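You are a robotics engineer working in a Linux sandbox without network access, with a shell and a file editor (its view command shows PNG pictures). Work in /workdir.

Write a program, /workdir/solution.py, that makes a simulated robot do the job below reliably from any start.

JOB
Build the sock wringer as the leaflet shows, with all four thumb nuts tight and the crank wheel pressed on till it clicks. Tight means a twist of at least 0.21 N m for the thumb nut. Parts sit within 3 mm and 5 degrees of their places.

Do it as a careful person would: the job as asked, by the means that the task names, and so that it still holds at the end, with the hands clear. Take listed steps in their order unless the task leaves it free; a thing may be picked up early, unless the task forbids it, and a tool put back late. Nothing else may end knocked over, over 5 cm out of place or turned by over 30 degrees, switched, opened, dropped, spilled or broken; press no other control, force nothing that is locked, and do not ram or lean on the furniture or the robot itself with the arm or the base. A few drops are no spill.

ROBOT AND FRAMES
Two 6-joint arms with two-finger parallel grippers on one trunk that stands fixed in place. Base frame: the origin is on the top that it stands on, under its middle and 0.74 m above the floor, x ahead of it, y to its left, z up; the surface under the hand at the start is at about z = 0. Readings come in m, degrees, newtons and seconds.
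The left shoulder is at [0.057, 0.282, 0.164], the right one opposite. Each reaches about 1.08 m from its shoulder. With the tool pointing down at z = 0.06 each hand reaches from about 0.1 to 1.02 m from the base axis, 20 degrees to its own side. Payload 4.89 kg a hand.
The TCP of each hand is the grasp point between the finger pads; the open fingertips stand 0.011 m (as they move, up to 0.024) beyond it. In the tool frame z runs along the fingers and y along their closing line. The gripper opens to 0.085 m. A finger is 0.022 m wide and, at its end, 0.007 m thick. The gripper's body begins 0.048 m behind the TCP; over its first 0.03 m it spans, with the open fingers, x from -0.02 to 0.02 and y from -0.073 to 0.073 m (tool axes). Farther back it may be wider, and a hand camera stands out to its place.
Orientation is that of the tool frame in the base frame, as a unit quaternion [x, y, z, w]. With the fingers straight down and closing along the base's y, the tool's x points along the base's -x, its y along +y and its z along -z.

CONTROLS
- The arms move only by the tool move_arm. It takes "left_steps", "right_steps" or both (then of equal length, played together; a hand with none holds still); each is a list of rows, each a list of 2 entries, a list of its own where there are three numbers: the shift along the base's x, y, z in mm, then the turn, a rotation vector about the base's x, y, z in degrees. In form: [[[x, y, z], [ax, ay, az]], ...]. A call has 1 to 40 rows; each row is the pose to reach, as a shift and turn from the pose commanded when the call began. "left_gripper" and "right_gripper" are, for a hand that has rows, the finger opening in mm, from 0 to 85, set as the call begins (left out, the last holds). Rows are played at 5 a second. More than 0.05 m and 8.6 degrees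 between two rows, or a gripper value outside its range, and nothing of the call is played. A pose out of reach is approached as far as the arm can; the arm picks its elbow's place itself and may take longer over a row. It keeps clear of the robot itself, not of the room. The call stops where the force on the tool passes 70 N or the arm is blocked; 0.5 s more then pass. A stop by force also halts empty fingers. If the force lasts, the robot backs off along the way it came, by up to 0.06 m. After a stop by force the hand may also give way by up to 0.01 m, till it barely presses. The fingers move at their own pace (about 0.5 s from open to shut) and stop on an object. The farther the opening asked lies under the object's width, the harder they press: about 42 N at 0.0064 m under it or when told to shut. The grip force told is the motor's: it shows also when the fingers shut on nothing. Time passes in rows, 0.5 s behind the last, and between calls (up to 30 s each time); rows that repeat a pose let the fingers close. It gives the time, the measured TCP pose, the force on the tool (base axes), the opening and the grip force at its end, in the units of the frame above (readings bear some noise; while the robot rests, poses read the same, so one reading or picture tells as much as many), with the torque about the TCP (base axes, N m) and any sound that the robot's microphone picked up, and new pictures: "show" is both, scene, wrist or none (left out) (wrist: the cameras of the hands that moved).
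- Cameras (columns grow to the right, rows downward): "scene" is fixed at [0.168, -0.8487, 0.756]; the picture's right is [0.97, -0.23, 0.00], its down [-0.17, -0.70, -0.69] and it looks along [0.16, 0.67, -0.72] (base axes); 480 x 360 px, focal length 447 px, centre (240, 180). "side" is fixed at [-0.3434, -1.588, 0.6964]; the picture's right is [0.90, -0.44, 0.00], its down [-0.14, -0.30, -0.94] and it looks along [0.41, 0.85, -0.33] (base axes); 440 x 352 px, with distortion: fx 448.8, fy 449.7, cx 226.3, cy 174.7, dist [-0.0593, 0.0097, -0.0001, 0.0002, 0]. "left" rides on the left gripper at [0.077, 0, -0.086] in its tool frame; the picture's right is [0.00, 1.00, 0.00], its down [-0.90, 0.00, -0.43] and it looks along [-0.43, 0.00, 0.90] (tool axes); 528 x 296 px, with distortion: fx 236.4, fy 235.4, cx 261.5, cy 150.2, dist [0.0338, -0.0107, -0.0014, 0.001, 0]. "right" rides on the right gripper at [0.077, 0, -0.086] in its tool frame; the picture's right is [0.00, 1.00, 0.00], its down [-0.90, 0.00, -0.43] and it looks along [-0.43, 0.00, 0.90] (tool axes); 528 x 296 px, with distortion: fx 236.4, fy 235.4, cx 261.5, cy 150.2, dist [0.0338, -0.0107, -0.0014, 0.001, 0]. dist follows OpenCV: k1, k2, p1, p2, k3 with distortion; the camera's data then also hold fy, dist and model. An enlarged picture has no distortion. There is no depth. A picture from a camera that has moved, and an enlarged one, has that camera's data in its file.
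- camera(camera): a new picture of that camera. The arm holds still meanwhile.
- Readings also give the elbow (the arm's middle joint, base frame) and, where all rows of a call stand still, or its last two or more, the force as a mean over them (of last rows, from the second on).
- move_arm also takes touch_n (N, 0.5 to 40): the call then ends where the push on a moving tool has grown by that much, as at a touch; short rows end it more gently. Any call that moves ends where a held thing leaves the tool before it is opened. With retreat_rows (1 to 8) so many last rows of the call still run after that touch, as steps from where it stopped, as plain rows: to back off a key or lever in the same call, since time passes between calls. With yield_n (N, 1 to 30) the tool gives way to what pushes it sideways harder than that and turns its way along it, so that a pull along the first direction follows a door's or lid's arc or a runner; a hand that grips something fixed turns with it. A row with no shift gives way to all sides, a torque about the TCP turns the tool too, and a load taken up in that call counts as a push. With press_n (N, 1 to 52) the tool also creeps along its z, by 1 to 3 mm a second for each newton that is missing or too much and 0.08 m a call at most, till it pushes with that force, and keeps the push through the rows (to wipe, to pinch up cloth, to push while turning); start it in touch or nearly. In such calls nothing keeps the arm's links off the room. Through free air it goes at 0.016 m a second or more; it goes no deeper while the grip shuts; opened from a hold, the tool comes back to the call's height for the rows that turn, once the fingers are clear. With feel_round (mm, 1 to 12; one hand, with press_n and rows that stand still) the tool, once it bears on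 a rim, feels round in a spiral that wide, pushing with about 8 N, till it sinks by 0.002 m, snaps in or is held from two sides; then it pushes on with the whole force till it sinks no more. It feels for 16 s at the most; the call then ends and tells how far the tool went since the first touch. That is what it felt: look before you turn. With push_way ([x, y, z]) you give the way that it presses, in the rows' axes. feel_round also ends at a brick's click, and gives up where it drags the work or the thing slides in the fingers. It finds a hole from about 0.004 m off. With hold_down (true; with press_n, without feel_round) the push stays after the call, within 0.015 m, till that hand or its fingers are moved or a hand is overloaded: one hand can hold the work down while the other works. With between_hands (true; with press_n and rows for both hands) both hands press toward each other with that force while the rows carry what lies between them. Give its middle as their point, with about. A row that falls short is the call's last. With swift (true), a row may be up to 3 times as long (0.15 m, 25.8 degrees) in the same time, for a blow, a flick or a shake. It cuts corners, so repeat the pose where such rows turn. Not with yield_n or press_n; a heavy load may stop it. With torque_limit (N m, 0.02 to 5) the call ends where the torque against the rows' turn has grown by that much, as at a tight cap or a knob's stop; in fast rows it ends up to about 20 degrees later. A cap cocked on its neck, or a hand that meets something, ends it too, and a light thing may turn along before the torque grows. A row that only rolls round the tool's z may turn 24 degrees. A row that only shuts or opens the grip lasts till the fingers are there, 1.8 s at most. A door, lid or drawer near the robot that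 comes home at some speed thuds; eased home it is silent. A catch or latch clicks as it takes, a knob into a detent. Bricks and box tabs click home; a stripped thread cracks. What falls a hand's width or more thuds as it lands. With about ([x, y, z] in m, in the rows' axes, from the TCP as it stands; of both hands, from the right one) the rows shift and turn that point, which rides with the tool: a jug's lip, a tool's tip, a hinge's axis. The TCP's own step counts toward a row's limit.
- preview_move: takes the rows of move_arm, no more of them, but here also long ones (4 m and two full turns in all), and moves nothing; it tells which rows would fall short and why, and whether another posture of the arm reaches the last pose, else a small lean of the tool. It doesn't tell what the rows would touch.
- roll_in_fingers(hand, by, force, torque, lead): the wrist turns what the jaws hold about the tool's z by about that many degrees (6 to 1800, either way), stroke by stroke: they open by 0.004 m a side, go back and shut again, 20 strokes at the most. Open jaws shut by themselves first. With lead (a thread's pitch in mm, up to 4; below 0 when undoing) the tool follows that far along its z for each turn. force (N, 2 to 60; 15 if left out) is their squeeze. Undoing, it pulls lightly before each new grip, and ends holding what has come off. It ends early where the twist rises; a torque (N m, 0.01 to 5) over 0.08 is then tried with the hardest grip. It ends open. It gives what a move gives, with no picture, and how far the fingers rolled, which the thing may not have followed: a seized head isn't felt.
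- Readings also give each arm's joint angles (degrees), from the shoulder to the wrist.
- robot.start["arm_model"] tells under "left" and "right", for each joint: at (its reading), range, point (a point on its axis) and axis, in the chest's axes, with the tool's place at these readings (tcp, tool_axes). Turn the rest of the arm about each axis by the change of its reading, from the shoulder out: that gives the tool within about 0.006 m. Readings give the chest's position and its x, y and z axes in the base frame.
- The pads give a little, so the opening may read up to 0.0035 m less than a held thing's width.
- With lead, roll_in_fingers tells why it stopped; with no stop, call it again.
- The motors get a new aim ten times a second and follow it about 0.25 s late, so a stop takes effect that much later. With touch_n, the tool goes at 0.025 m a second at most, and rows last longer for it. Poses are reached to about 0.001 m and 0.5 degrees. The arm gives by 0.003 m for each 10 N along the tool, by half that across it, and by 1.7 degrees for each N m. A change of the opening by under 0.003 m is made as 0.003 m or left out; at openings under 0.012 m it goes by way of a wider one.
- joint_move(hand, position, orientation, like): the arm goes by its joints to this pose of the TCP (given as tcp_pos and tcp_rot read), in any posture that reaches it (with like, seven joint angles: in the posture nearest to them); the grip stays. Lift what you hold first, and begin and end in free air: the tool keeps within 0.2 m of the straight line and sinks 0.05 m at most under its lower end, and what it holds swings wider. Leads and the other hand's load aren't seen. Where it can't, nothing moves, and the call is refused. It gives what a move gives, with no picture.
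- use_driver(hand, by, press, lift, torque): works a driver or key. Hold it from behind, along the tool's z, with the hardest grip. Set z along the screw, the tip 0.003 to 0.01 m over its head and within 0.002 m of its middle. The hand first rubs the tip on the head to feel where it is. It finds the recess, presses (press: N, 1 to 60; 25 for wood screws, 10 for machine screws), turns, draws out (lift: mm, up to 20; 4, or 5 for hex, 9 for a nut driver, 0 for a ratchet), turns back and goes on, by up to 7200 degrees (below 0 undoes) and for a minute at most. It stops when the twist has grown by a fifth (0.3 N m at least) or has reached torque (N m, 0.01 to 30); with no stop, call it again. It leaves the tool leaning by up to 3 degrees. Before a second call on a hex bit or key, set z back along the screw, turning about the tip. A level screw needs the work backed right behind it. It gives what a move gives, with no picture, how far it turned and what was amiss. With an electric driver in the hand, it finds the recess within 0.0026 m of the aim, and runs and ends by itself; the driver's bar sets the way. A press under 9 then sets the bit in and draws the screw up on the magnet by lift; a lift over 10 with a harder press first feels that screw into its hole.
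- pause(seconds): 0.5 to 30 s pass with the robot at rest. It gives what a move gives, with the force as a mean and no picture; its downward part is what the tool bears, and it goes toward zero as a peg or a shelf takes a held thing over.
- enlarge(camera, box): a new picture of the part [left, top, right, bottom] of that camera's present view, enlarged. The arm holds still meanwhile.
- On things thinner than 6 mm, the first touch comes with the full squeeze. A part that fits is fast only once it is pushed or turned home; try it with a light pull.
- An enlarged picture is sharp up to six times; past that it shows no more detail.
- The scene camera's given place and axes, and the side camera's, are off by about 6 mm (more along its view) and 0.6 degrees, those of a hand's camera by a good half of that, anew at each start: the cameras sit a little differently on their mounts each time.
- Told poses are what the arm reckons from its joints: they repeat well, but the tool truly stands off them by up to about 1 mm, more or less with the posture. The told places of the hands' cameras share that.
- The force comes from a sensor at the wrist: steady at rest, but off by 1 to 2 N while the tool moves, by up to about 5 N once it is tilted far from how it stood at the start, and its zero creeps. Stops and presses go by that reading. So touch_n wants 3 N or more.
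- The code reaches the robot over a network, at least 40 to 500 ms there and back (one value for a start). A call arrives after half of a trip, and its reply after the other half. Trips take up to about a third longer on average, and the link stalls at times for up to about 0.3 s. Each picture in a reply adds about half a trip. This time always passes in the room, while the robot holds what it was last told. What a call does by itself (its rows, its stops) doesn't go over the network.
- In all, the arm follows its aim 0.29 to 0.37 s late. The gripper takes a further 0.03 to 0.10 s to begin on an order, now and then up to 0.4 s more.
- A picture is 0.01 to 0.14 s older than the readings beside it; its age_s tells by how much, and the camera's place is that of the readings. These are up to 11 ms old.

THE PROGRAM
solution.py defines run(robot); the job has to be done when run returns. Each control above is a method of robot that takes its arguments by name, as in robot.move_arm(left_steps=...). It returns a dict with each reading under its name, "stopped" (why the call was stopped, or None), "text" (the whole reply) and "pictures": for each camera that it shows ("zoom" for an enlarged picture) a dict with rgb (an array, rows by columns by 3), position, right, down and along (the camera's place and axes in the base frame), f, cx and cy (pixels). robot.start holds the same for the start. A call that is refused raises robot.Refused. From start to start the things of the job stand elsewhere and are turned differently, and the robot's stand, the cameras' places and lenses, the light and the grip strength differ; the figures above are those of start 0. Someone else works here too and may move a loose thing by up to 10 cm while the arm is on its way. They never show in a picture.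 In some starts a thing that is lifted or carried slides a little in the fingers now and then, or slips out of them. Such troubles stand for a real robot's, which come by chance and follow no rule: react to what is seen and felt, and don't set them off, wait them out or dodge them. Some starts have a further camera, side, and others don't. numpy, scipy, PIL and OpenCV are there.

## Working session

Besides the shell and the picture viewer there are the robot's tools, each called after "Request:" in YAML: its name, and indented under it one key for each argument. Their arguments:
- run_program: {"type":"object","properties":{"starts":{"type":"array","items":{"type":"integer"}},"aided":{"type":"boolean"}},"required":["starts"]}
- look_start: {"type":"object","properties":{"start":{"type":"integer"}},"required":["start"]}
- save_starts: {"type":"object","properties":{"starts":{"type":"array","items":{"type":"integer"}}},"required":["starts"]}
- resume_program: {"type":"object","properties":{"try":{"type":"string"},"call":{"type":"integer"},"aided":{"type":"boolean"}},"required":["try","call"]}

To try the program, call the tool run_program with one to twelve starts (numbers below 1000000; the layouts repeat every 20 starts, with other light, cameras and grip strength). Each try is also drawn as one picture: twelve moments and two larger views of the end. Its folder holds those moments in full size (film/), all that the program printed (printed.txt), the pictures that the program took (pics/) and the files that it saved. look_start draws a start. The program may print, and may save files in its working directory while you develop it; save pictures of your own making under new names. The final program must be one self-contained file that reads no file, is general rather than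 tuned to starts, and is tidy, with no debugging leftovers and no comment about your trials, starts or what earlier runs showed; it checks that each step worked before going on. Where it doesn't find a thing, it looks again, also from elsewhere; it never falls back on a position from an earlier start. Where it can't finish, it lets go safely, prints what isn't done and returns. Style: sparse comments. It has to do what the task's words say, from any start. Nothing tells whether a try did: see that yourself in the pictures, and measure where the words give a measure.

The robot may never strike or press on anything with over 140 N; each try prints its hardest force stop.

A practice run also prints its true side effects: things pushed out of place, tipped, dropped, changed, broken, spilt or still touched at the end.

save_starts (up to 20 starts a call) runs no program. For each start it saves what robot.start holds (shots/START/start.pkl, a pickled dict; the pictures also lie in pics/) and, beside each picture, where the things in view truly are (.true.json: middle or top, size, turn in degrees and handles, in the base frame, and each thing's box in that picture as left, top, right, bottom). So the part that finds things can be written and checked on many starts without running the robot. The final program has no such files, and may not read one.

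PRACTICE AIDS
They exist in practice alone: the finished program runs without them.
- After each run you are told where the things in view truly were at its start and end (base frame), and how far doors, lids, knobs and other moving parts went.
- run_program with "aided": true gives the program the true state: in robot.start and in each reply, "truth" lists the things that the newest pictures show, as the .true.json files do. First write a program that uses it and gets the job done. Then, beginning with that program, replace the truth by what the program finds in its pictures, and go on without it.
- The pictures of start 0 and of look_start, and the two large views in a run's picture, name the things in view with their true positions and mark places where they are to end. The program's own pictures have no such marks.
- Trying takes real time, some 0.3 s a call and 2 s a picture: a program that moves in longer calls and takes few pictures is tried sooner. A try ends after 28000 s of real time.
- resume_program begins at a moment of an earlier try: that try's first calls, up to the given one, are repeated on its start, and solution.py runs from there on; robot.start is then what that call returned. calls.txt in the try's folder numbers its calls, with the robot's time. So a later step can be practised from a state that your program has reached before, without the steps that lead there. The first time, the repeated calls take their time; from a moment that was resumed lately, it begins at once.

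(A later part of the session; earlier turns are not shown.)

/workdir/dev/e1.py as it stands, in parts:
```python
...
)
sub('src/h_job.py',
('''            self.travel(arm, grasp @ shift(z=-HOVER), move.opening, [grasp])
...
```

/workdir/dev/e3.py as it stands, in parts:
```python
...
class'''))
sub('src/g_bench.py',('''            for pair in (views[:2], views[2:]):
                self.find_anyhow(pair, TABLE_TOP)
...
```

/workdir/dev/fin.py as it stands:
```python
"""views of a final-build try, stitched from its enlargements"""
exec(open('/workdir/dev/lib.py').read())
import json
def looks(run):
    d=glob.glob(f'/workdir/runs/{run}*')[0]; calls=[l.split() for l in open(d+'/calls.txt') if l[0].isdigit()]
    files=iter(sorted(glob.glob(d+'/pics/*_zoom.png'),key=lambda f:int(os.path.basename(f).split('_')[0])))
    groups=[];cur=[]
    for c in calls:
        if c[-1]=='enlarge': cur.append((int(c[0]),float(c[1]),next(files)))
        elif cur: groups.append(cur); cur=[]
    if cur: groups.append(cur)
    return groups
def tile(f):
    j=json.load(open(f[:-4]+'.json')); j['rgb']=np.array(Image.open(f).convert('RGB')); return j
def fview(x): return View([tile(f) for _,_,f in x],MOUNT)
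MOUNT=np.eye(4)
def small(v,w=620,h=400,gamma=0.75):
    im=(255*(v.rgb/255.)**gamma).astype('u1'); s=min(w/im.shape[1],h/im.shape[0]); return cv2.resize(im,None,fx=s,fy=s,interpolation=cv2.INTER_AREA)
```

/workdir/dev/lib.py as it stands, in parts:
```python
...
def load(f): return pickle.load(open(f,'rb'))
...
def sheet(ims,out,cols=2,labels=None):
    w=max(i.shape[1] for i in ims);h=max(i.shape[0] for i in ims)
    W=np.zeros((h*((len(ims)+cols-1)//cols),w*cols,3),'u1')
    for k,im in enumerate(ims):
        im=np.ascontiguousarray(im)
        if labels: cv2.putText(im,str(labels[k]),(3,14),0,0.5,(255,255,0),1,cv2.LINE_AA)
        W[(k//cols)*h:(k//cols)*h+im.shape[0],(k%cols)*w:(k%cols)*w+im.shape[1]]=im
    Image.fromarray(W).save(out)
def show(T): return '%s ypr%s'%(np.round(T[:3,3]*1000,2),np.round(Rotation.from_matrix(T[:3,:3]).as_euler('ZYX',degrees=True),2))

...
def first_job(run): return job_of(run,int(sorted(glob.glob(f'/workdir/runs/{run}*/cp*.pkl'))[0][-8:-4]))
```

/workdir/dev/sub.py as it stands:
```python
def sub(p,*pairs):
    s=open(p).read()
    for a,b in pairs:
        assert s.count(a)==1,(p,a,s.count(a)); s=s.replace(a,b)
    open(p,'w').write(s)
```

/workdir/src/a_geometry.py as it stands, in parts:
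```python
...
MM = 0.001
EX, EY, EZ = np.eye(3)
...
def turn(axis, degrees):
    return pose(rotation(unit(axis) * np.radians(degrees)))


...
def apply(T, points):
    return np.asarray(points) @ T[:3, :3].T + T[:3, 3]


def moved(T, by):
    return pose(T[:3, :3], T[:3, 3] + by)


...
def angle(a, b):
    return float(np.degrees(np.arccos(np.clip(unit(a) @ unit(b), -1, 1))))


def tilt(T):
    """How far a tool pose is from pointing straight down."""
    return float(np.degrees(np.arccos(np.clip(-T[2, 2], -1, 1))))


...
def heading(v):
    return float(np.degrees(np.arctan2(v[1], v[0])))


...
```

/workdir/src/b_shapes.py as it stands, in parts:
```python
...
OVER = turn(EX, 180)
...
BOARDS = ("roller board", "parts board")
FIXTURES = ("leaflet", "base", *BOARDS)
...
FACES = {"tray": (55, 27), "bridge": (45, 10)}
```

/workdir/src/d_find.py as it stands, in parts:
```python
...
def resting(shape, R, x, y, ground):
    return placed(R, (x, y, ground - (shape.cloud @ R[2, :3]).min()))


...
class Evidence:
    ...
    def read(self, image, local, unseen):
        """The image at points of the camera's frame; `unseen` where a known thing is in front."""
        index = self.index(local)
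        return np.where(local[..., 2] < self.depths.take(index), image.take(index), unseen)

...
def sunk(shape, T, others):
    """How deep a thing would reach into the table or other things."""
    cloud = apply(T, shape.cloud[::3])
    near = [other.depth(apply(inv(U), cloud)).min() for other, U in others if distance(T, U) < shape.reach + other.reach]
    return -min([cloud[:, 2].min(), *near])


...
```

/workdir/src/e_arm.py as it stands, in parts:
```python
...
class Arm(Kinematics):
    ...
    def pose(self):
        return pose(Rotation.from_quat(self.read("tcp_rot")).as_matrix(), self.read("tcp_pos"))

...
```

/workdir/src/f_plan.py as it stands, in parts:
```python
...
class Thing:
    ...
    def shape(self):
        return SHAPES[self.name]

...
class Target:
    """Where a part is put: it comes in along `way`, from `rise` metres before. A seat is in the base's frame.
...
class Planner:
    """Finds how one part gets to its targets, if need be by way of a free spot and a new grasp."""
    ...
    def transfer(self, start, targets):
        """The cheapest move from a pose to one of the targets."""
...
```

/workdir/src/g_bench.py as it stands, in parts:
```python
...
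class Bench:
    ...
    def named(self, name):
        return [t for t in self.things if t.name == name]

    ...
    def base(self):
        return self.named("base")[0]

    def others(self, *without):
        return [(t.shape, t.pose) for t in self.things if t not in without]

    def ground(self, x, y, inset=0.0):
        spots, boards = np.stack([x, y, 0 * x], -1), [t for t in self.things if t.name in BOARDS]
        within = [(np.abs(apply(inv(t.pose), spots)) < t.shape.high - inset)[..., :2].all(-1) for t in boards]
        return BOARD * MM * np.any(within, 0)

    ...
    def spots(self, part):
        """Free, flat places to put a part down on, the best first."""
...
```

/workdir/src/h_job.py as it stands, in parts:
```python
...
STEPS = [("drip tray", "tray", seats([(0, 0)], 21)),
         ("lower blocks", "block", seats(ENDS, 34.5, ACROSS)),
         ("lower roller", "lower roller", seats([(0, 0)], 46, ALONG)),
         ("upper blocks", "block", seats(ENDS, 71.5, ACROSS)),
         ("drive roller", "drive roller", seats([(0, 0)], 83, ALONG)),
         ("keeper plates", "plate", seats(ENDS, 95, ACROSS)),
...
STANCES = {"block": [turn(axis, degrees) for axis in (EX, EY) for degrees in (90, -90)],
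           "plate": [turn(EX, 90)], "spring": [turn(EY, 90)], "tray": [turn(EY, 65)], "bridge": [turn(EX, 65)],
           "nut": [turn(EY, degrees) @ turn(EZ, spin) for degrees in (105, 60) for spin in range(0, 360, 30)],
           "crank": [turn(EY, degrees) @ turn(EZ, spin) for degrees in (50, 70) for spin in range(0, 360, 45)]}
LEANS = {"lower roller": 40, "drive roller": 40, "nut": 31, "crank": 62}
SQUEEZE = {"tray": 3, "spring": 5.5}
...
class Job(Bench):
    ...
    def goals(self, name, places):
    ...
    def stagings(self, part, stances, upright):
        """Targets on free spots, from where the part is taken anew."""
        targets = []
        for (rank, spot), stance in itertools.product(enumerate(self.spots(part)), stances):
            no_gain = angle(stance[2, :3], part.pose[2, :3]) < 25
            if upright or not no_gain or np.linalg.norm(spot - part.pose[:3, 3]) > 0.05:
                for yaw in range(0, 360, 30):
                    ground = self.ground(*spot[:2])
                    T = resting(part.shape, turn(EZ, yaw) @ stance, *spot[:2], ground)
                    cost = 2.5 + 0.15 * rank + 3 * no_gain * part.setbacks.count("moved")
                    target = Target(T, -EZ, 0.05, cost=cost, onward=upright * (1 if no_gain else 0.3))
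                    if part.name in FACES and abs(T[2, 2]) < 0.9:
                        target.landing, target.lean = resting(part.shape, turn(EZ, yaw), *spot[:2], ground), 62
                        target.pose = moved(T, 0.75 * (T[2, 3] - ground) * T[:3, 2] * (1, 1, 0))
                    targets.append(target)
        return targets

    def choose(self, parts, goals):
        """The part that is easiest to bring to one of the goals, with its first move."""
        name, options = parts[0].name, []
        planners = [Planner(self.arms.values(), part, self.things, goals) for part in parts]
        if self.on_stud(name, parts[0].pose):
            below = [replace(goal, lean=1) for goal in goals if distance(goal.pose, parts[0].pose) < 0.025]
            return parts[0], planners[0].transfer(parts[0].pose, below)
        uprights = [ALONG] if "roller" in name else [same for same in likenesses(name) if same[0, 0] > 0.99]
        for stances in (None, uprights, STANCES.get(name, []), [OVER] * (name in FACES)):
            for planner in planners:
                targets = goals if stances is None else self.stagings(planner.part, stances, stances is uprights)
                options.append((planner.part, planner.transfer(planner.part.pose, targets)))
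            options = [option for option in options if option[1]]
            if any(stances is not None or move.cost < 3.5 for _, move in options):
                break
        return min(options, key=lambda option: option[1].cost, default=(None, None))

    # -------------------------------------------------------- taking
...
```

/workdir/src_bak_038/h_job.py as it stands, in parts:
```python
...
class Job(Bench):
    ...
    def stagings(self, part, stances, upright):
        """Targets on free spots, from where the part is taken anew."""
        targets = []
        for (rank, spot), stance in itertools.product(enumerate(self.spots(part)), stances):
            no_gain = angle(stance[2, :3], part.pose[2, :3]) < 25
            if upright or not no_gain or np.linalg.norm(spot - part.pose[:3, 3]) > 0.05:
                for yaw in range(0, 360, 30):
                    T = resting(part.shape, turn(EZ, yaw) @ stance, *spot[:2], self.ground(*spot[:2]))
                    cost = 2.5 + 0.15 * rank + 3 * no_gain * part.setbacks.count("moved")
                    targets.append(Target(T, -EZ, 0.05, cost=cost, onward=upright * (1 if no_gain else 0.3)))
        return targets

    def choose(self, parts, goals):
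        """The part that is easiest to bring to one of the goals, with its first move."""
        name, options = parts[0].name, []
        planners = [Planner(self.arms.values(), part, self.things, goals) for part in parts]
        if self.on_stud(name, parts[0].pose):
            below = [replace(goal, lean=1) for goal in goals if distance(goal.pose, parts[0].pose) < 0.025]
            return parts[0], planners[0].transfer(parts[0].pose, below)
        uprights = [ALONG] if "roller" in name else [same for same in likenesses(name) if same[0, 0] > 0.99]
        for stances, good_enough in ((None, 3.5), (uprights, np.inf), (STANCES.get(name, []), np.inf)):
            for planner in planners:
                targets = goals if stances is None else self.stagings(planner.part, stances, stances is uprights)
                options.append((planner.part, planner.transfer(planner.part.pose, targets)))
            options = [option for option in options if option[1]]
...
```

```bash
cd /workdir; cat > dev/t87.py <<'EOF'
"""dry run: flipped tray / bridge at random places"""
exec(open('/workdir/dev/t62.py').read().split("if __name__")[0])
def scene_for(s,name):
    job=first_job('034_start67'); leaf=job.named('leaflet'); job.things=[Thing(n,T) for n,T in load(f'/workdir/data/scene{s}.pkl')]
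    if not job.named('leaflet'): job.things+=leaf
    for _,n,places in STEPS:
        if n==name: break
        for seat in places:
            part=next((t for t in job.named(n) if t.loose),None)
            if part is None: part=Thing(n,seat); job.things.append(part)
            part.seat=seat; part.pose=job.base.pose@seat
    return job,places
def dry2(job,part,places):
    seq=[]; name=part.name
    for n in range(6):
        t=time.time(); _,m=job.choose([part],job.goals(name,places))
        if m is None: return seq+['FAIL(%d spots) at %s'%(len(job.spots(part)),show(part.pose))]
        seq.append('%s%.0f:%.0f>%.0f %s%.0f (%.0f,%.0f) c%.1f (%.0fs)'%(m.arm.name[0],m.grasp.width*1000,tilt(part.pose@m.grasp.pose),tilt(m.target.pose@m.grasp.pose),'F' if m.target.final else 'S',angle(m.target.pose[:3,2],EZ),*m.target.pose[:2,3]*1000,m.cost,time.time()-t))
        if m.target.final: return seq
        part.pose=m.target.pose if m.target.landing is None else m.target.landing; part.setbacks.append('moved')
    return seq+['LOOP']
if __name__=='__main__':
  name=sys.argv[1]
  for s in map(int,sys.argv[2:]):
    rnd=np.random.default_rng(s)
    for k in range(2):
        job,places=scene_for(s,name); part=job.named(name)[0]; home=part.pose[:3,3].copy()
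        for _ in range(300):
            f=rnd.uniform(0,1); p=home*(1-f)+job.base.pose[:3,3]*f+rnd.normal(size=3)*0.05
            T=resting(part.shape,turn(EZ,rnd.uniform(0,360))@OVER,p[0],p[1],0)
            c=apply(T,part.shape.cloud); T=moved(T,EZ*job.ground(c[:,0],c[:,1]).max())
            if sunk(part.shape,T,job.others(part))<0.5*MM and p[0]<0.5: break
        part.pose=T
        print(s,name,'(%.0f,%.0f) yaw %.0f:'%(*T[:2,3]*1000,heading(T[:3,0])),' | '.join(dry2(job,part,places)),flush=True)
EOF
(timeout 550 python3 dev/t87.py tray 0 1 2 3 4 5 6 7 8 9 > /tmp/a.txt 2>&1 &) ; timeout 550 python3 dev/t87.py bridge 0 1 2 3 4 5 6 7 8 9; sleep 3; cat /tmp/a.txt
```

```text
0 bridge (344,-391) yaw 152: r18:55>60 S65 (347,183) c9.0 (0s) | l16:0>0 F0 (340,-142) c0.6 (0s)
0 bridge (445,-451) yaw -138: r22:0>0 S180 (160,-200) c3.2 (0s) | r18:60>55 S65 (337,173) c10.5 (1s) | l16:0>0 F0 (340,-142) c0.6 (0s)
1 bridge (297,-216) yaw -77: l18:55>60 S65 (177,-113) c12.2 (1s) | r16:0>0 F0 (391,-143) c0.5 (0s)
1 bridge (395,-269) yaw 180: r18:45>45 S180 (200,-140) c6.7 (1s) | l18:55>60 S65 (177,-93) c13.4 (0s) | r16:0>0 F0 (391,-143) c0.5 (0s)
2 bridge (356,-279) yaw -144: r18:55>60 S65 (200,-126) c9.5 (0s) | r16:0>0 F0 (398,-69) c0.5 (0s)
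2 bridge (373,-198) yaw 152: r18:45>45 S180 (200,-100) c7.3 (1s) | l22:0>0 S180 (380,280) c6.5 (0s) | l18:60>55 S65 (200,46) c9.1 (0s) | l16:0>0 F0 (398,-69) c0.6 (0s)
3 bridge (268,-283) yaw 19: r18:55>60 S65 (193,-203) c8.9 (0s) | r16:0>0 F0 (377,-151) c0.7 (0s)
3 bridge (414,-282) yaw 7: r18:55>60 S65 (167,-157) c8.9 (0s) | r16:0>0 F0 (377,-151) c0.7 (0s)
4 bridge (336,-210) yaw -164: r18:60>55 S65 (134,-100) c9.6 (0s) | r16:0>0 F0 (350,-36) c0.4 (0s)
4 bridge (374,-249) yaw 96: r22:0>0 S180 (160,-100) c3.1 (0s) | r22:0>0 S180 (160,-40) c6.5 (0s) | r22:0>0 S180 (380,220) c10.1 (0s) | l18:55>60 S65 (380,194) c8.5 (0s) | l16:0>0 F0 (350,-36) c0.2 (0s)
5 bridge (336,-350) yaw -0: r18:55>60 S65 (160,-226) c8.9 (0s) | r16:0>0 F0 (343,-129) c0.8 (0s)
5 bridge (293,-279) yaw -37: r22:15>15 S180 (160,-160) c3.5 (0s) | r22:0>0 S180 (160,-100) c6.7 (0s) | r22:0>0 S180 (380,160) c9.8 (0s) | l18:55>60 S65 (380,134) c8.5 (0s) | l16:0>0 F0 (343,-129) c0.4 (0s)
6 bridge (438,-271) yaw 44: r18:60>55 S65 (406,160) c9.4 (0s) | l16:0>0 F0 (342,-107) c0.4 (0s)
6 bridge (270,-262) yaw -168: r18:55>60 S65 (160,-226) c9.1 (0s) | r16:0>0 F0 (342,-107) c0.8 (0s)
7 bridge (394,-326) yaw -178: r22:0>0 S180 (180,-120) c3.1 (0s) | r18:55>60 S65 (200,-106) c9.0 (0s) | r16:0>0 F0 (390,-118) c0.3 (0s)
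7 bridge (314,-277) yaw -4: r18:55>60 S65 (200,-106) c9.2 (0s) | r16:0>0 F0 (390,-118) c0.3 (0s)
8 bridge (301,-353) yaw -47: r22:0>0 S180 (160,-100) c3.2 (0s) | r22:0>0 S180 (180,-40) c6.4 (0s) | r22:0>0 S180 (360,160) c9.7 (0s) | l18:55>60 S65 (386,160) c8.5 (0s) | l16:0>0 F0 (359,-96) c0.4 (0s)
8 bridge (319,-222) yaw 172: r18:45>45 S180 (180,-40) c7.6 (1s) | r18:55>60 S65 (447,263) c16.1 (0s) | l16:0>0 F0 (359,-96) c0.4 (0s)
9 bridge (380,-319) yaw -42: r18:60>55 S65 (160,-126) c12.1 (0s) | r16:0>0 F0 (348,-29) c0.5 (0s)
9 bridge (316,-308) yaw 70: r18:55>60 S65 (160,-126) c9.2 (0s) | r16:0>0 F0 (348,-29) c0.5 (0s)
0 tray (488,-264) yaw 93: FAIL(3 spots) at [ 487.92 -264.01   13.  ] ypr[  93.19    0.   -180.  ]
0 tray (487,-396) yaw 4: r56:0>0 S180 (160,-80) c3.3 (1s) | r56:0>0 S180 (160,-200) c7.0 (1s) | r56:60>55 S65 (125,-60) c11.1 (0s) | r56:0>0 F0 (340,-142) c0.9 (0s)
1 tray (496,-207) yaw -88: FAIL(3 spots) at [ 496.01 -206.84    5.  ] ypr[-88.28   0.   180.  ]
1 tray (446,-188) yaw 75: FAIL(3 spots) at [ 446.16 -187.57    5.  ] ypr[ 74.9   0.  180. ]
2 tray (432,-193) yaw 152: r56:0>0 S180 (200,-100) c4.0 (1s) | r56:0>0 S180 (200,-40) c6.3 (0s) | l56:0>0 S180 (280,100) c10.5 (0s) | l56:0>0 S180 (200,20) c12.9 (0s) | l56:0>0 S180 (200,-100) c16.2 (0s) | r56:0>0 S180 (200,-40) c19.0 (0s) | LOOP
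2 tray (481,-281) yaw -60: r56:0>0 S180 (200,-100) c3.8 (1s) | l56:60>55 S65 (180,-75) c11.3 (0s) | r56:0>0 F0 (398,-69) c0.5 (0s)
```

```bash
cd /workdir; sleep 20; cat /tmp/a.txt; python3 - <<'EOF'
exec(open('/workdir/dev/t87.py').read().split("if __name__=='__main__':\n  name")[0])
for s in (0,1,2):
    job,places=scene_for(s,'tray')
    for t in job.things:
        if t.name in FIXTURES or t.name in('tray','bridge'): print(s,t.name,show(t.pose))
EOF
```

```text
0 tray (488,-264) yaw 93: FAIL(3 spots) at [ 487.92 -264.01   13.  ] ypr[  93.19    0.   -180.  ]
0 tray (487,-396) yaw 4: r56:0>0 S180 (160,-80) c3.3 (1s) | r56:0>0 S180 (160,-200) c7.0 (1s) | r56:60>55 S65 (125,-60) c11.1 (0s) | r56:0>0 F0 (340,-142) c0.9 (0s)
1 tray (496,-207) yaw -88: FAIL(3 spots) at [ 496.01 -206.84    5.  ] ypr[-88.28   0.   180.  ]
1 tray (446,-188) yaw 75: FAIL(3 spots) at [ 446.16 -187.57    5.  ] ypr[ 74.9   0.  180. ]
2 tray (432,-193) yaw 152: r56:0>0 S180 (200,-100) c4.0 (1s) | r56:0>0 S180 (200,-40) c6.3 (0s) | l56:0>0 S180 (280,100) c10.5 (0s) | l56:0>0 S180 (200,20) c12.9 (0s) | l56:0>0 S180 (200,-100) c16.2 (0s) | r56:0>0 S180 (200,-40) c19.0 (0s) | LOOP
2 tray (481,-281) yaw -60: r56:0>0 S180 (200,-100) c3.8 (1s) | l56:60>55 S65 (180,-75) c11.3 (0s) | r56:0>0 F0 (398,-69) c0.5 (0s)
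3 tray (258,-231) yaw -127: r56:0>0 S180 (180,-180) c3.6 (1s) | r56:0>0 S180 (340,440) c9.0 (2s) | l56:55>60 S65 (200,455) c9.2 (0s) | r56:15>15 S0 (460,460) c20.3 (4s) | l56:0>0 F0 (377,-151) c0.8 (0s)
3 tray (228,-193) yaw -130: r56:0>0 S180 (180,-180) c3.5 (1s) | r56:0>0 S180 (340,440) c9.0 (2s) | l56:55>60 S65 (200,455) c9.2 (0s) | r56:15>15 S0 (460,460) c20.3 (4s) | l56:0>0 F0 (377,-151) c0.8 (0s)
4 tray (399,-187) yaw -164: r56:0>0 S180 (160,-100) c4.2 (1s) | r56:0>0 S180 (160,60) c7.0 (0s) | l56:0>0 S180 (460,480) c10.3 (0s) | l56:0>0 S180 (160,-20) c13.9 (0s) | l56:0>0 S180 (460,480) c17.4 (0s) | l56:0>0 S180 (160,-20) c20.1 (0s) | LOOP
4 tray (442,-45) yaw -6: l56:0>0 S180 (460,480) c3.6 (1s) | l56:0>0 S180 (160,-20) c7.2 (0s) | l56:0>0 S180 (460,480) c10.7 (1s) | l56:0>0 S180 (160,-20) c13.9 (0s) | l56:0>0 S180 (460,480) c17.4 (0s) | l56:0>0 S180 (160,-20) c20.1 (0s) | LOOP
5 tray (429,-247) yaw -115: r56:0>0 S180 (160,-140) c4.4 (1s) | r56:0>0 S180 (160,-80) c6.8 (0s) | r56:0>0 S180 (160,-180) c10.4 (0s) | r56:60>55 S65 (119,-100) c11.3 (0s) | r56:0>0 F0 (343,-129) c0.8 (0s)
5 tray (461,-271) yaw 123: r56:0>0 S180 (160,-140) c3.4 (0s) | r56:0>0 S180 (160,-80) c6.8 (0s) | r56:0>0 S180 (160,-180) c10.4 (0s) | r56:60>55 S65 (119,-100) c11.3 (0s) | r56:0>0 F0 (343,-129) c0.8 (0s)
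6 tray (403,-246) yaw -170: r56:0>0 S180 (160,-80) c4.0 (1s) | l56:0>0 S180 (300,420) c7.7 (1s) | l56:55>60 S65 (300,461) c9.1 (0s) | l56:0>0 F0 (342,-107) c1.7 (1s)
6 tray (463,-144) yaw -110: r56:0>0 S180 (160,-140) c3.5 (1s) | l56:15>15 S180 (300,420) c8.8 (4s) | l56:0>0 S180 (420,440) c10.6 (0s) | l56:0>0 S180 (300,420) c13.4 (0s) | l56:0>0 S180 (420,440) c17.4 (0s) | l56:0>0 S180 (300,420) c20.1 (0s) | LOOP
7 tray (305,-275) yaw -175: r56:0>0 S180 (200,-80) c3.2 (1s) | r56:0>0 S180 (160,-200) c7.1 (1s) | r56:55>60 S65 (180,-45) c9.3 (0s) | r56:0>0 F0 (390,-118) c0.7 (0s)
7 tray (481,-365) yaw -67: r56:0>0 S180 (180,-120) c3.3 (0s) | r56:55>60 S65 (180,-45) c15.8 (0s) | r56:0>0 F0 (390,-118) c0.7 (0s)
8 tray (440,-233) yaw -67: r56:0>0 S180 (160,-100) c3.4 (0s) | r56:0>0 S180 (180,-40) c6.7 (0s) | r56:0>0 S180 (160,-140) c9.9 (0s) | r56:55>60 S65 (145,-20) c12.5 (0s) | r56:0>0 F0 (359,-96) c0.7 (0s)
8 tray (458,-165) yaw 99: r56:0>0 S180 (180,-40) c3.3 (1s) | r56:0>0 S180 (160,-140) c6.8 (0s) | r56:0>0 S180 (180,-40) c9.7 (0s) | r56:0>0 S180 (160,-140) c13.7 (0s) | r56:55>60 S65 (145,-20) c12.5 (0s) | r56:0>0 F0 (359,-96) c0.7 (0s)
9 tray (478,-317) yaw -42: r56:0>0 S180 (160,-120) c3.2 (0s) | l56:55>60 S65 (140,-95) c11.9 (0s) | r56:0>0 F0 (348,-29) c4.5 (6s)
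9 tray (436,-176) yaw 79: r56:55>60 S65 (125,-60) c9.4 (0s) | r56:0>0 F0 (348,-29) c0.8 (0s)
0 leaflet [ 595.73 -138.99  129.1 ] ypr[ 0.13 30.    0.  ]
0 base [ 340.08 -141.74    0.  ] ypr[-82.89  -0.     0.  ]
0 parts board [344.08 155.04   4.  ] ypr[ 0.09 -0.    0.  ]
0 roller board [ 347.36 -435.07    4.  ] ypr[0.08 0.   0.  ]
0 bridge [ 377.5  -425.36   13.  ] ypr[-90.02  -0.    -0.  ]
0 tray [ 476.72 -388.27   12.29] ypr[-89.69   1.83  -5.28]
1 base [ 390.91 -143.45   -2.06] ypr[87.42  0.    0.  ]
1 bridge [ 376.76 -426.38    7.64] ypr[89.56  0.58  0.14]
1 tray [ 477.76 -390.8     5.19] ypr[90.2  -1.88  0.76]
1 roller board [ 348.08 -432.53    5.16] ypr[-0.04  0.   -0.  ]
1 parts board [345.28 158.73   6.25] ypr[-0.22 -0.    0.  ]
1 leaflet [ 600.2 -138.5  129.1] ypr[ 0.06 30.    0.  ]
2 leaflet [593.45 -34.1  151.16] ypr[ 1.16 29.42  1.4 ]
2 base [398.27 -69.37 -10.9 ] ypr[90.  0. -0.]
2 bridge [ 377.05 -324.92    9.32] ypr[89.66  0.21 -0.58]
2 tray [ 510.18 -314.08    8.84] ypr[169.4    0.11  -8.78]
2 roller board [ 349.53 -333.48   -4.83] ypr[-0.44  0.    0.  ]
2 parts board [ 406.46 -333.87   -3.86] ypr[-0.41 -0.    0.  ]
```

View /workdir/start0/pics/000_scene.png

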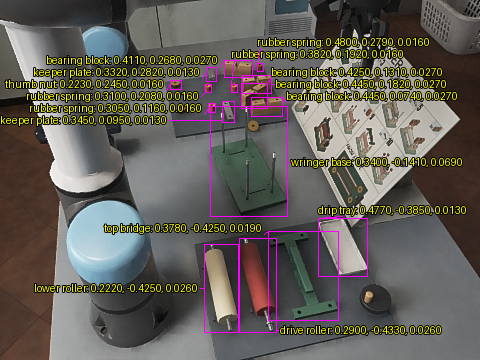

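```bash
cd /workdir; ls runs | grep -E '^03[3-7]' | tr '\n' ' '
```

```text
034_start60 034_start63 034_start65 034_start67 035_start62 035_start68 035_start70 035_start72 035_start74 035_start75 035_start76 035_start79 035_start85 035_start87 035_start98 036_start101 036_start105 036_start107 036_start118 036_start82 036_start88 036_start90 036_start94 036_start96 036_start99 037_start116 037_start120 037_start123 037_start124 037_start126 037_start129 037_start131 037_start133 037_start135 037_start137 037_start138 037_start49 
```

```bash
cd /workdir; python3 - <<'EOF'
exec(open('/workdir/dev/fin.py').read())
g=looks('039_start152')
print([(x[0][0],len(x)) for x in g][-60:])
ims=[small(fview(x)) for x in g if x[0][0] in (672,705,709)]
import glob
fs=sorted(glob.glob('runs/039_start152/film/*'));print(fs)
sheet(ims,'pics/a.png',2)
EOF
```

```text
[(687, 4), (693, 4), (699, 4), (705, 2), (709, 2), (714, 6), (723, 4), (729, 4), (735, 4), (741, 4), (748, 6), (757, 4), (763, 4), (769, 4), (775, 4), (782, 6), (791, 4), (797, 4), (803, 4), (809, 4), (816, 6), (825, 4), (831, 4), (837, 4), (843, 4), (850, 6), (859, 4), (865, 4), (871, 4), (877, 4), (884, 6), (893, 4), (899, 4), (905, 4), (911, 4), (918, 6), (927, 4), (933, 4), (939, 4), (945, 4), (952, 6), (961, 4), (967, 4), (973, 4), (979, 4), (986, 6), (995, 4), (1001, 4), (1007, 4), (1013, 4), (1020, 6), (1029, 4), (1035, 4), (1041, 4), (1047, 4), (1054, 6), (1063, 4), (1069, 4), (1075, 4), (1081, 4)]
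['runs/039_start152/film/00_0s.png', 'runs/039_start152/film/01_34s.png', 'runs/039_start152/film/02_98s.png', 'runs/039_start152/film/03_144s.png', 'runs/039_start152/film/04_219s.png', 'runs/039_start152/film/05_311s.png', 'runs/039_start152/film/06_479s.png', 'runs/039_start152/film/07_658s.png', 'runs/039_start152/film/08_873s.png', 'runs/039_start152/film/09_1021s.png', 'runs/039_start152/film/10_1195s.png', 'runs/039_start152/film/11_1376s.png']
```

View /workdir/runs/039_start152/film.png

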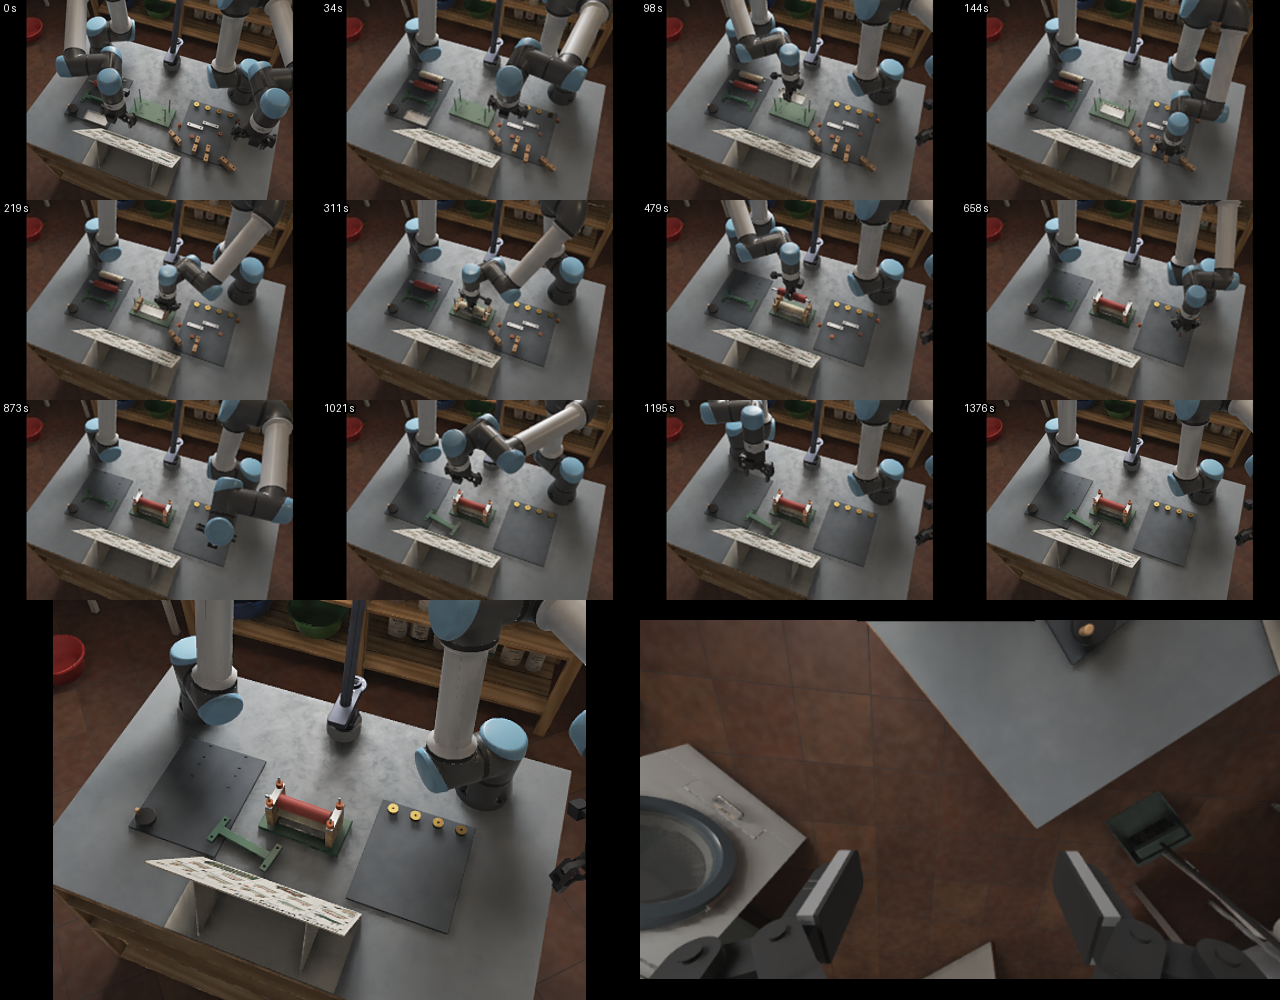

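```bash
cd /workdir; cp -r src src_bak_040a; python3 - <<'EOF'
import sys; sys.path.insert(0,'dev')
from sub import sub
sub('src/h_job.py',
('''           "plate": [turn(EX, 90)], "spring": [turn(EY, 90)], "tray": [turn(EY, 65)], "bridge": [turn(EX, 65)],
''','''           "plate": [turn(EX, 90)], "spring": [turn(EY, 90)],
'''),
('''LEANS = {''','''SLANTS = {"tray": turn(EY, 65), "bridge": turn(EX, 65)}
LEANS = {'''),
('''                    ground = self.ground(*spot[:2])
                    T = resting(part.shape, turn(EZ, yaw) @ stance, *spot[:2], ground)
                    cost = 2.5 + 0.15 * rank + 3 * no_gain * part.setbacks.count("moved")
                    target = Target(T, -EZ, 0.05, cost=cost, onward=upright * (1 if no_gain else 0.3))
                    if part.name in FACES and abs(T[2, 2]) < 0.9:
                        target.landing, target.lean = resting(part.shape, turn(EZ, yaw), *spot[:2], ground), 62
                        target.pose = moved(T, 0.75 * (T[2, 3] - ground) * T[:3, 2] * (1, 1, 0))
                    targets.append(target)
        return targets
''','''                    T = resting(part.shape, turn(EZ, yaw) @ stance, *spot[:2], self.ground(*spot[:2]))
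                    cost = 2.5 + 0.15 * rank + 3 * no_gain * part.setbacks.count("moved")
                    targets.append(Target(T, -EZ, 0.05, cost=cost, onward=upright * (1 if no_gain else 0.3)))
        return targets

    def turn_over(self, part, goals):
        """The first move for a flat part that lies upside down: onto a slant, or to where it can be taken for that."""
        slants, shifts = [], []
        for bed, cost in self.beds(part):
            ground = self.ground(*bed[:2, 3])
            slant = resting(part.shape, bed @ SLANTS[part.name], *bed[:2, 3], ground)
            slant = moved(slant, 0.75 * (slant[2, 3] - ground) * slant[:3, 2] * (1, 1, 0))
            slants.append(Target(slant, -EZ, 0.05, cost=cost, lean=62, landing=bed))
            shifts.append(Target(resting(part.shape, bed @ OVER, *bed[:2, 3], ground), -EZ, 0.05, cost=cost, onward=0.5))
        planner = Planner(self.arms.values(), part, self.things, slants)
        return planner.transfer(part.pose, slants) or planner.transfer(part.pose, shifts)
'''),
('''STANCES.get(name, []), [OVER] * (name in FACES)):''','''STANCES.get(name, [])):'''),
('''        return min(options, key=lambda option: option[1].cost, default=(None, None))
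''','''        if not options and name in SLANTS:
            return parts[0], self.turn_over(parts[0], goals)
        return min(options, key=lambda option: option[1].cost, default=(None, None))
'''))
s=open('src/g_bench.py').read().rstrip('\n')
s+='''

    def beds(self, part):
        """Poses in which a flat part can lie upright with room all round, each with a cost."""
        things = [t for t in self.things if t is not part and t.name not in BOARDS]
        taken = cKDTree(np.vstack([apply(t.pose, t.shape.cloud[::3])[:, :2] for t in things]))
        grid = np.array(list(itertools.product(np.arange(0.16, 0.49, 0.02), np.arange(-0.54, 0.55, 0.02), [0])))
        beds = []
        for yaw in range(0, 180, 30):
            x, y, _ = (grid[:, None] + apply(turn(EZ, yaw), 1.15 * part.shape.cloud[::len(part.shape.cloud) // 60])).T
            room = taken.query(np.dstack([x, y]))[0].min(0) * (np.ptp(self.ground(x, y), axis=0) == 0)
            costs = 40 * np.maximum(0.05 - room, 0) + 2 * np.linalg.norm(grid[:, :2] - (0.35, part.pose[1, 3]), axis=1)
            costs[room < 0.012] = np.inf
            for _ in range(6):
                i = costs.argmin()
                for end in (0, 180) if costs[i] < np.inf else ():
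                    beds.append((resting(part.shape, turn(EZ, yaw + end), *grid[i, :2], self.ground(*grid[i, :2])), costs[i]))
                costs[np.linalg.norm(grid - grid[i], axis=1) < 0.07] = np.inf
        return beds
'''
open('src/g_bench.py','w').write(s)
EOF
python3 - <<'EOF'
s=open('/workdir/dev/t87.py').read()
s=s.replace('''    job=first_job('034_start67'); leaf=job.named('leaflet'); job.things=[Thing(n,T) for n,T in load(f'/workdir/data/scene{s}.pkl')]
    if not job.named('leaflet'): job.things+=leaf
''','''    runs=[os.path.basename(r) for r in sorted(glob.glob('/workdir/runs/03[4-7]*')) if int(r.split('start')[1])%20==s]
    job=first_job(runs[-1]+'/' if False else runs[-1])
''')
s=s.replace("'FAIL(%d spots) at %s'%(len(job.spots(part))","'FAIL(%d beds) at %s'%(len(job.beds(part))")
open('/workdir/dev/t87.py','w').write(s)
EOF
ls runs | grep -E '^03[4-7]' | sed 's/.*start//' | awk '{print $1%20}' | sort -n | uniq | tr '\n' ' '
(timeout 550 python3 dev/t87.py tray 0 1 2 3 4 5 6 7 8 9 > /tmp/a.txt 2>&1 &) ; timeout 550 python3 dev/t87.py tray 10 11 12 13 14 15 16 17 18 19; sleep 15; cat /tmp/a.txt
```

```text
0 1 2 3 4 5 6 7 8 9 10 11 12 13 14 15 16 17 18 19 10 tray (457,-364) yaw -84: r56:0>0 S180 (240,-120) c4.8 (7s) | r56:60>55 S65 (200,-85) c6.9 (1s) | r56:0>0 F0 (399,-150) c0.8 (0s)
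10 tray (494,-345) yaw -75: r56:15>15 S180 (200,-160) c7.3 (7s) | r56:60>55 S65 (185,-60) c8.4 (1s) | r56:0>0 F0 (399,-150) c0.8 (0s)
11 tray (441,-260) yaw 50: r56:0>0 S180 (260,-60) c4.9 (8s) | r56:55>60 S65 (205,-20) c6.8 (1s) | r56:0>0 F0 (391,-140) c0.7 (0s)
11 tray (425,-307) yaw 155: r56:0>0 S180 (240,-60) c5.5 (7s) | r56:55>60 S65 (205,-20) c6.8 (1s) | r56:0>0 F0 (391,-140) c0.7 (0s)
12 tray (500,-329) yaw 150: r56:55>60 S65 (325,-500) c6.6 (0s) | r56:0>0 F0 (341,17) c0.9 (0s)
12 tray (459,-73) yaw 68: r56:0>0 S180 (420,-480) c5.2 (8s) | r56:60>55 S65 (325,-500) c6.7 (1s) | r56:0>0 F0 (341,17) c0.9 (0s)
13 tray (237,-118) yaw 28: l56:55>60 S65 (200,-115) c9.7 (1s) | r56:0>0 F0 (378,-131) c0.5 (0s)
13 tray (477,-333) yaw 122: r56:0>0 S180 (200,-120) c4.8 (7s) | r56:55>60 S65 (165,-20) c6.9 (1s) | r56:0>0 F0 (378,-131) c0.8 (0s)
14 tray (429,-154) yaw -96: r56:0>0 S180 (420,-540) c5.5 (8s) | r56:55>60 S65 (325,-560) c6.6 (0s) | r56:0>0 F0 (344,-30) c0.9 (0s)
14 tray (452,-244) yaw 87: r56:55>60 S65 (305,-540) c7.3 (1s) | r56:0>0 F0 (344,-30) c1.0 (0s)
15 tray (439,-269) yaw -154: r56:0>0 S180 (160,-140) c5.4 (7s) | r56:60>55 S65 (160,-261) c7.3 (1s) | r56:15>15 F0 (366,-113) c1.7 (1s)
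15 tray (471,-398) yaw 150: r56:60>55 S65 (160,-241) c7.4 (1s) | r56:0>0 F0 (366,-113) c1.4 (1s)
16 tray (499,-396) yaw 108: r56:60>55 S65 (200,-241) c7.4 (1s) | r56:0>0 F0 (346,-129) c1.0 (0s)
16 tray (486,-375) yaw -97: r56:0>0 S180 (160,-100) c5.3 (6s) | r56:55>60 S65 (125,0) c7.0 (1s) | r56:0>0 F0 (346,-129) c1.3 (0s)
17 tray (474,-356) yaw -48: r56:0>0 S180 (200,-200) c5.4 (7s) | r56:55>60 S65 (125,-20) c7.5 (1s) | r56:0>0 F0 (345,-130) c1.3 (0s)
17 tray (381,-293) yaw -166: r56:0>0 S180 (200,-200) c5.8 (7s) | r56:55>60 S65 (125,-20) c7.5 (1s) | r56:0>0 F0 (345,-130) c1.3 (0s)
18 tray (459,-302) yaw 124: r56:0>0 S180 (160,-160) c5.0 (6s) | r56:60>55 S65 (140,15) c7.2 (1s) | r56:0>0 F0 (345,-136) c1.8 (1s)
18 tray (467,-459) yaw 2: r56:0>0 S180 (200,-200) c5.6 (7s) | r56:55>60 S65 (200,-241) c7.5 (1s) | r56:0>0 F0 (345,-136) c1.0 (0s)
19 tray (486,-244) yaw -62: r56:0>0 S180 (180,0) c5.5 (7s) | l56:55>60 S65 (160,-35) c7.3 (1s) | r56:0>0 F0 (344,-38) c1.2 (0s)
19 tray (457,-131) yaw -117: r56:0>0 S180 (180,20) c5.0 (7s) | l56:55>60 S65 (160,-15) c7.2 (1s) | l56:0>0 F0 (344,-38) c1.1 (0s)
0 tray (488,-262) yaw 93: FAIL(72 beds) at [ 488.26 -261.69   13.  ] ypr[  93.19    0.   -180.  ]
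0 tray (487,-392) yaw 4: r56:0>0 S180 (200,-200) c5.4 (6s) | r56:55>60 S65 (200,-241) c7.5 (1s) | r56:0>0 F0 (340,-141) c1.1 (0s)
1 tray (430,-306) yaw -13: r56:0>0 S180 (240,-200) c5.4 (7s) | r56:60>55 S65 (240,-241) c7.0 (1s) | r56:0>0 F0 (390,-147) c1.0 (0s)
1 tray (467,-348) yaw 88: r56:0>0 S180 (220,-120) c5.2 (7s) | r56:55>60 S65 (200,-65) c6.9 (1s) | r56:0>0 F0 (390,-147) c0.8 (0s)
2 tray (479,-282) yaw -60: r56:0>0 S180 (220,-20) c4.8 (7s) | r56:55>60 S65 (200,15) c6.8 (1s) | l56:0>0 F0 (396,-67) c0.6 (0s)
2 tray (462,-304) yaw 161: r56:55>60 S65 (305,-540) c7.1 (0s) | r56:0>0 F0 (396,-67) c1.0 (0s)
3 tray (449,-381) yaw 79: r56:0>0 S180 (200,-140) c5.2 (7s) | r56:60>55 S65 (260,-235) c7.0 (1s) | r56:0>0 F0 (381,-153) c1.1 (0s)
3 tray (450,-395) yaw -92: r56:0>0 S180 (160,-140) c5.1 (7s) | r56:60>55 S65 (260,-235) c7.0 (1s) | r56:0>0 F0 (381,-153) c1.1 (0s)
4 tray (396,-184) yaw -164: r56:0>0 S180 (420,-540) c5.5 (7s) | r56:55>60 S65 (325,-560) c6.6 (0s) | r56:0>0 F0 (349,-36) c0.9 (0s)
4 tray (470,-178) yaw 111: r56:0>0 S180 (420,-540) c4.9 (8s) | r56:55>60 S65 (325,-560) c6.6 (0s) | r56:0>0 F0 (349,-36) c0.9 (0s)
5 tray (431,-246) yaw -115: r56:0>0 S180 (160,-160) c5.6 (6s) | r56:55>60 S65 (125,-60) c7.1 (1s) | r56:0>0 F0 (345,-129) c0.9 (0s)
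5 tray (463,-270) yaw 123: r56:0>0 S180 (160,-100) c5.0 (6s) | r56:55>60 S65 (125,0) c7.0 (1s) | r56:0>0 F0 (345,-129) c1.3 (0s)
6 tray (474,-307) yaw 103: r56:0>0 S180 (160,-100) c5.2 (6s) | r56:55>60 S65 (140,15) c7.1 (1s) | r56:0>0 F0 (343,-100) c1.8 (1s)
6 tray (273,-274) yaw -13: r56:0>0 S180 (200,-200) c5.6 (7s) | r56:55>60 S65 (125,-100) c7.3 (1s) | r56:0>0 F0 (343,-100) c1.0 (0s)
7 tray (309,-274) yaw -175: FAIL(72 beds) at [ 309.03 -273.59    5.  ] ypr[-174.92    0.    180.  ]
7 tray (355,-289) yaw -19: l56:55>60 S65 (240,-95) c10.6 (1s) | r56:0>0 F0 (395,-117) c0.4 (0s)
8 tray (448,-235) yaw -67: r56:0>0 S180 (200,-80) c4.7 (6s) | r56:55>60 S65 (180,15) c6.9 (1s) | r56:0>0 F0 (368,-97) c0.6 (0s)
8 tray (466,-166) yaw 99: r56:0>0 S180 (220,-40) c4.6 (7s) | r56:55>60 S65 (180,15) c6.9 (1s) | r56:0>0 F0 (368,-97) c0.6 (0s)
9 tray (474,-315) yaw -42: r56:0>0 S180 (340,-540) c4.9 (7s) | r56:55>60 S65 (325,-560) c6.9 (1s) | r56:0>0 F0 (345,-30) c0.9 (0s)
9 tray (500,-255) yaw -72: r56:0>0 S180 (340,-540) c6.0 (7s) | r56:55>60 S65 (325,-560) c6.9 (1s) | r56:0>0 F0 (345,-30) c0.9 (0s)
```

```bash
cd /workdir; ls shots | head -3; ls shots/1000 shots/1000/pics; python3 - <<'EOF'
exec(open('/workdir/dev/lib.py').read())
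ims=[]
for s in range(1000,1020):
    st=load(f'shots/{s}/start.pkl'); p=st['pictures']['scene']
    xs=np.linspace(0.8,-0.2,200); ys=np.linspace(0.8,-0.8,320)
    P=np.array([[(x,y,0) for y in ys] for x in xs]); L=(P-p['position'])@np.column_stack([p['right'],p['down'],p['along']])
    u=(p['cx']+p['f']*L[...,0]/L[...,2]).astype('f4'); v=(p['cy']+p['f']*L[...,1]/L[...,2]).astype('f4')
    im=cv2.remap(np.asarray(p['rgb']),u,v,cv2.INTER_LINEAR); im=(255*(im/255.)**0.7).astype('u1')
    for y in (-0.6,-0.5,0.5,0.6):
        c=int((0.8-y)/1.6*319); im[:,c]=(255,255,0) if abs(y)==0.5 else (255,0,0)
    ims.append(im)
sheet(ims,'pics/a.png',4,list(range(20)))
EOF
```

```text
0
1
10
shots/1000:
pics
start.pkl

shots/1000/pics:
000_left.json
000_left.png
000_left.true.json
000_right.json
000_right.png
000_right.true.json
000_scene.json
000_scene.png
000_scene.true.json
000_side.json
000_side.png
000_side.true.json
```

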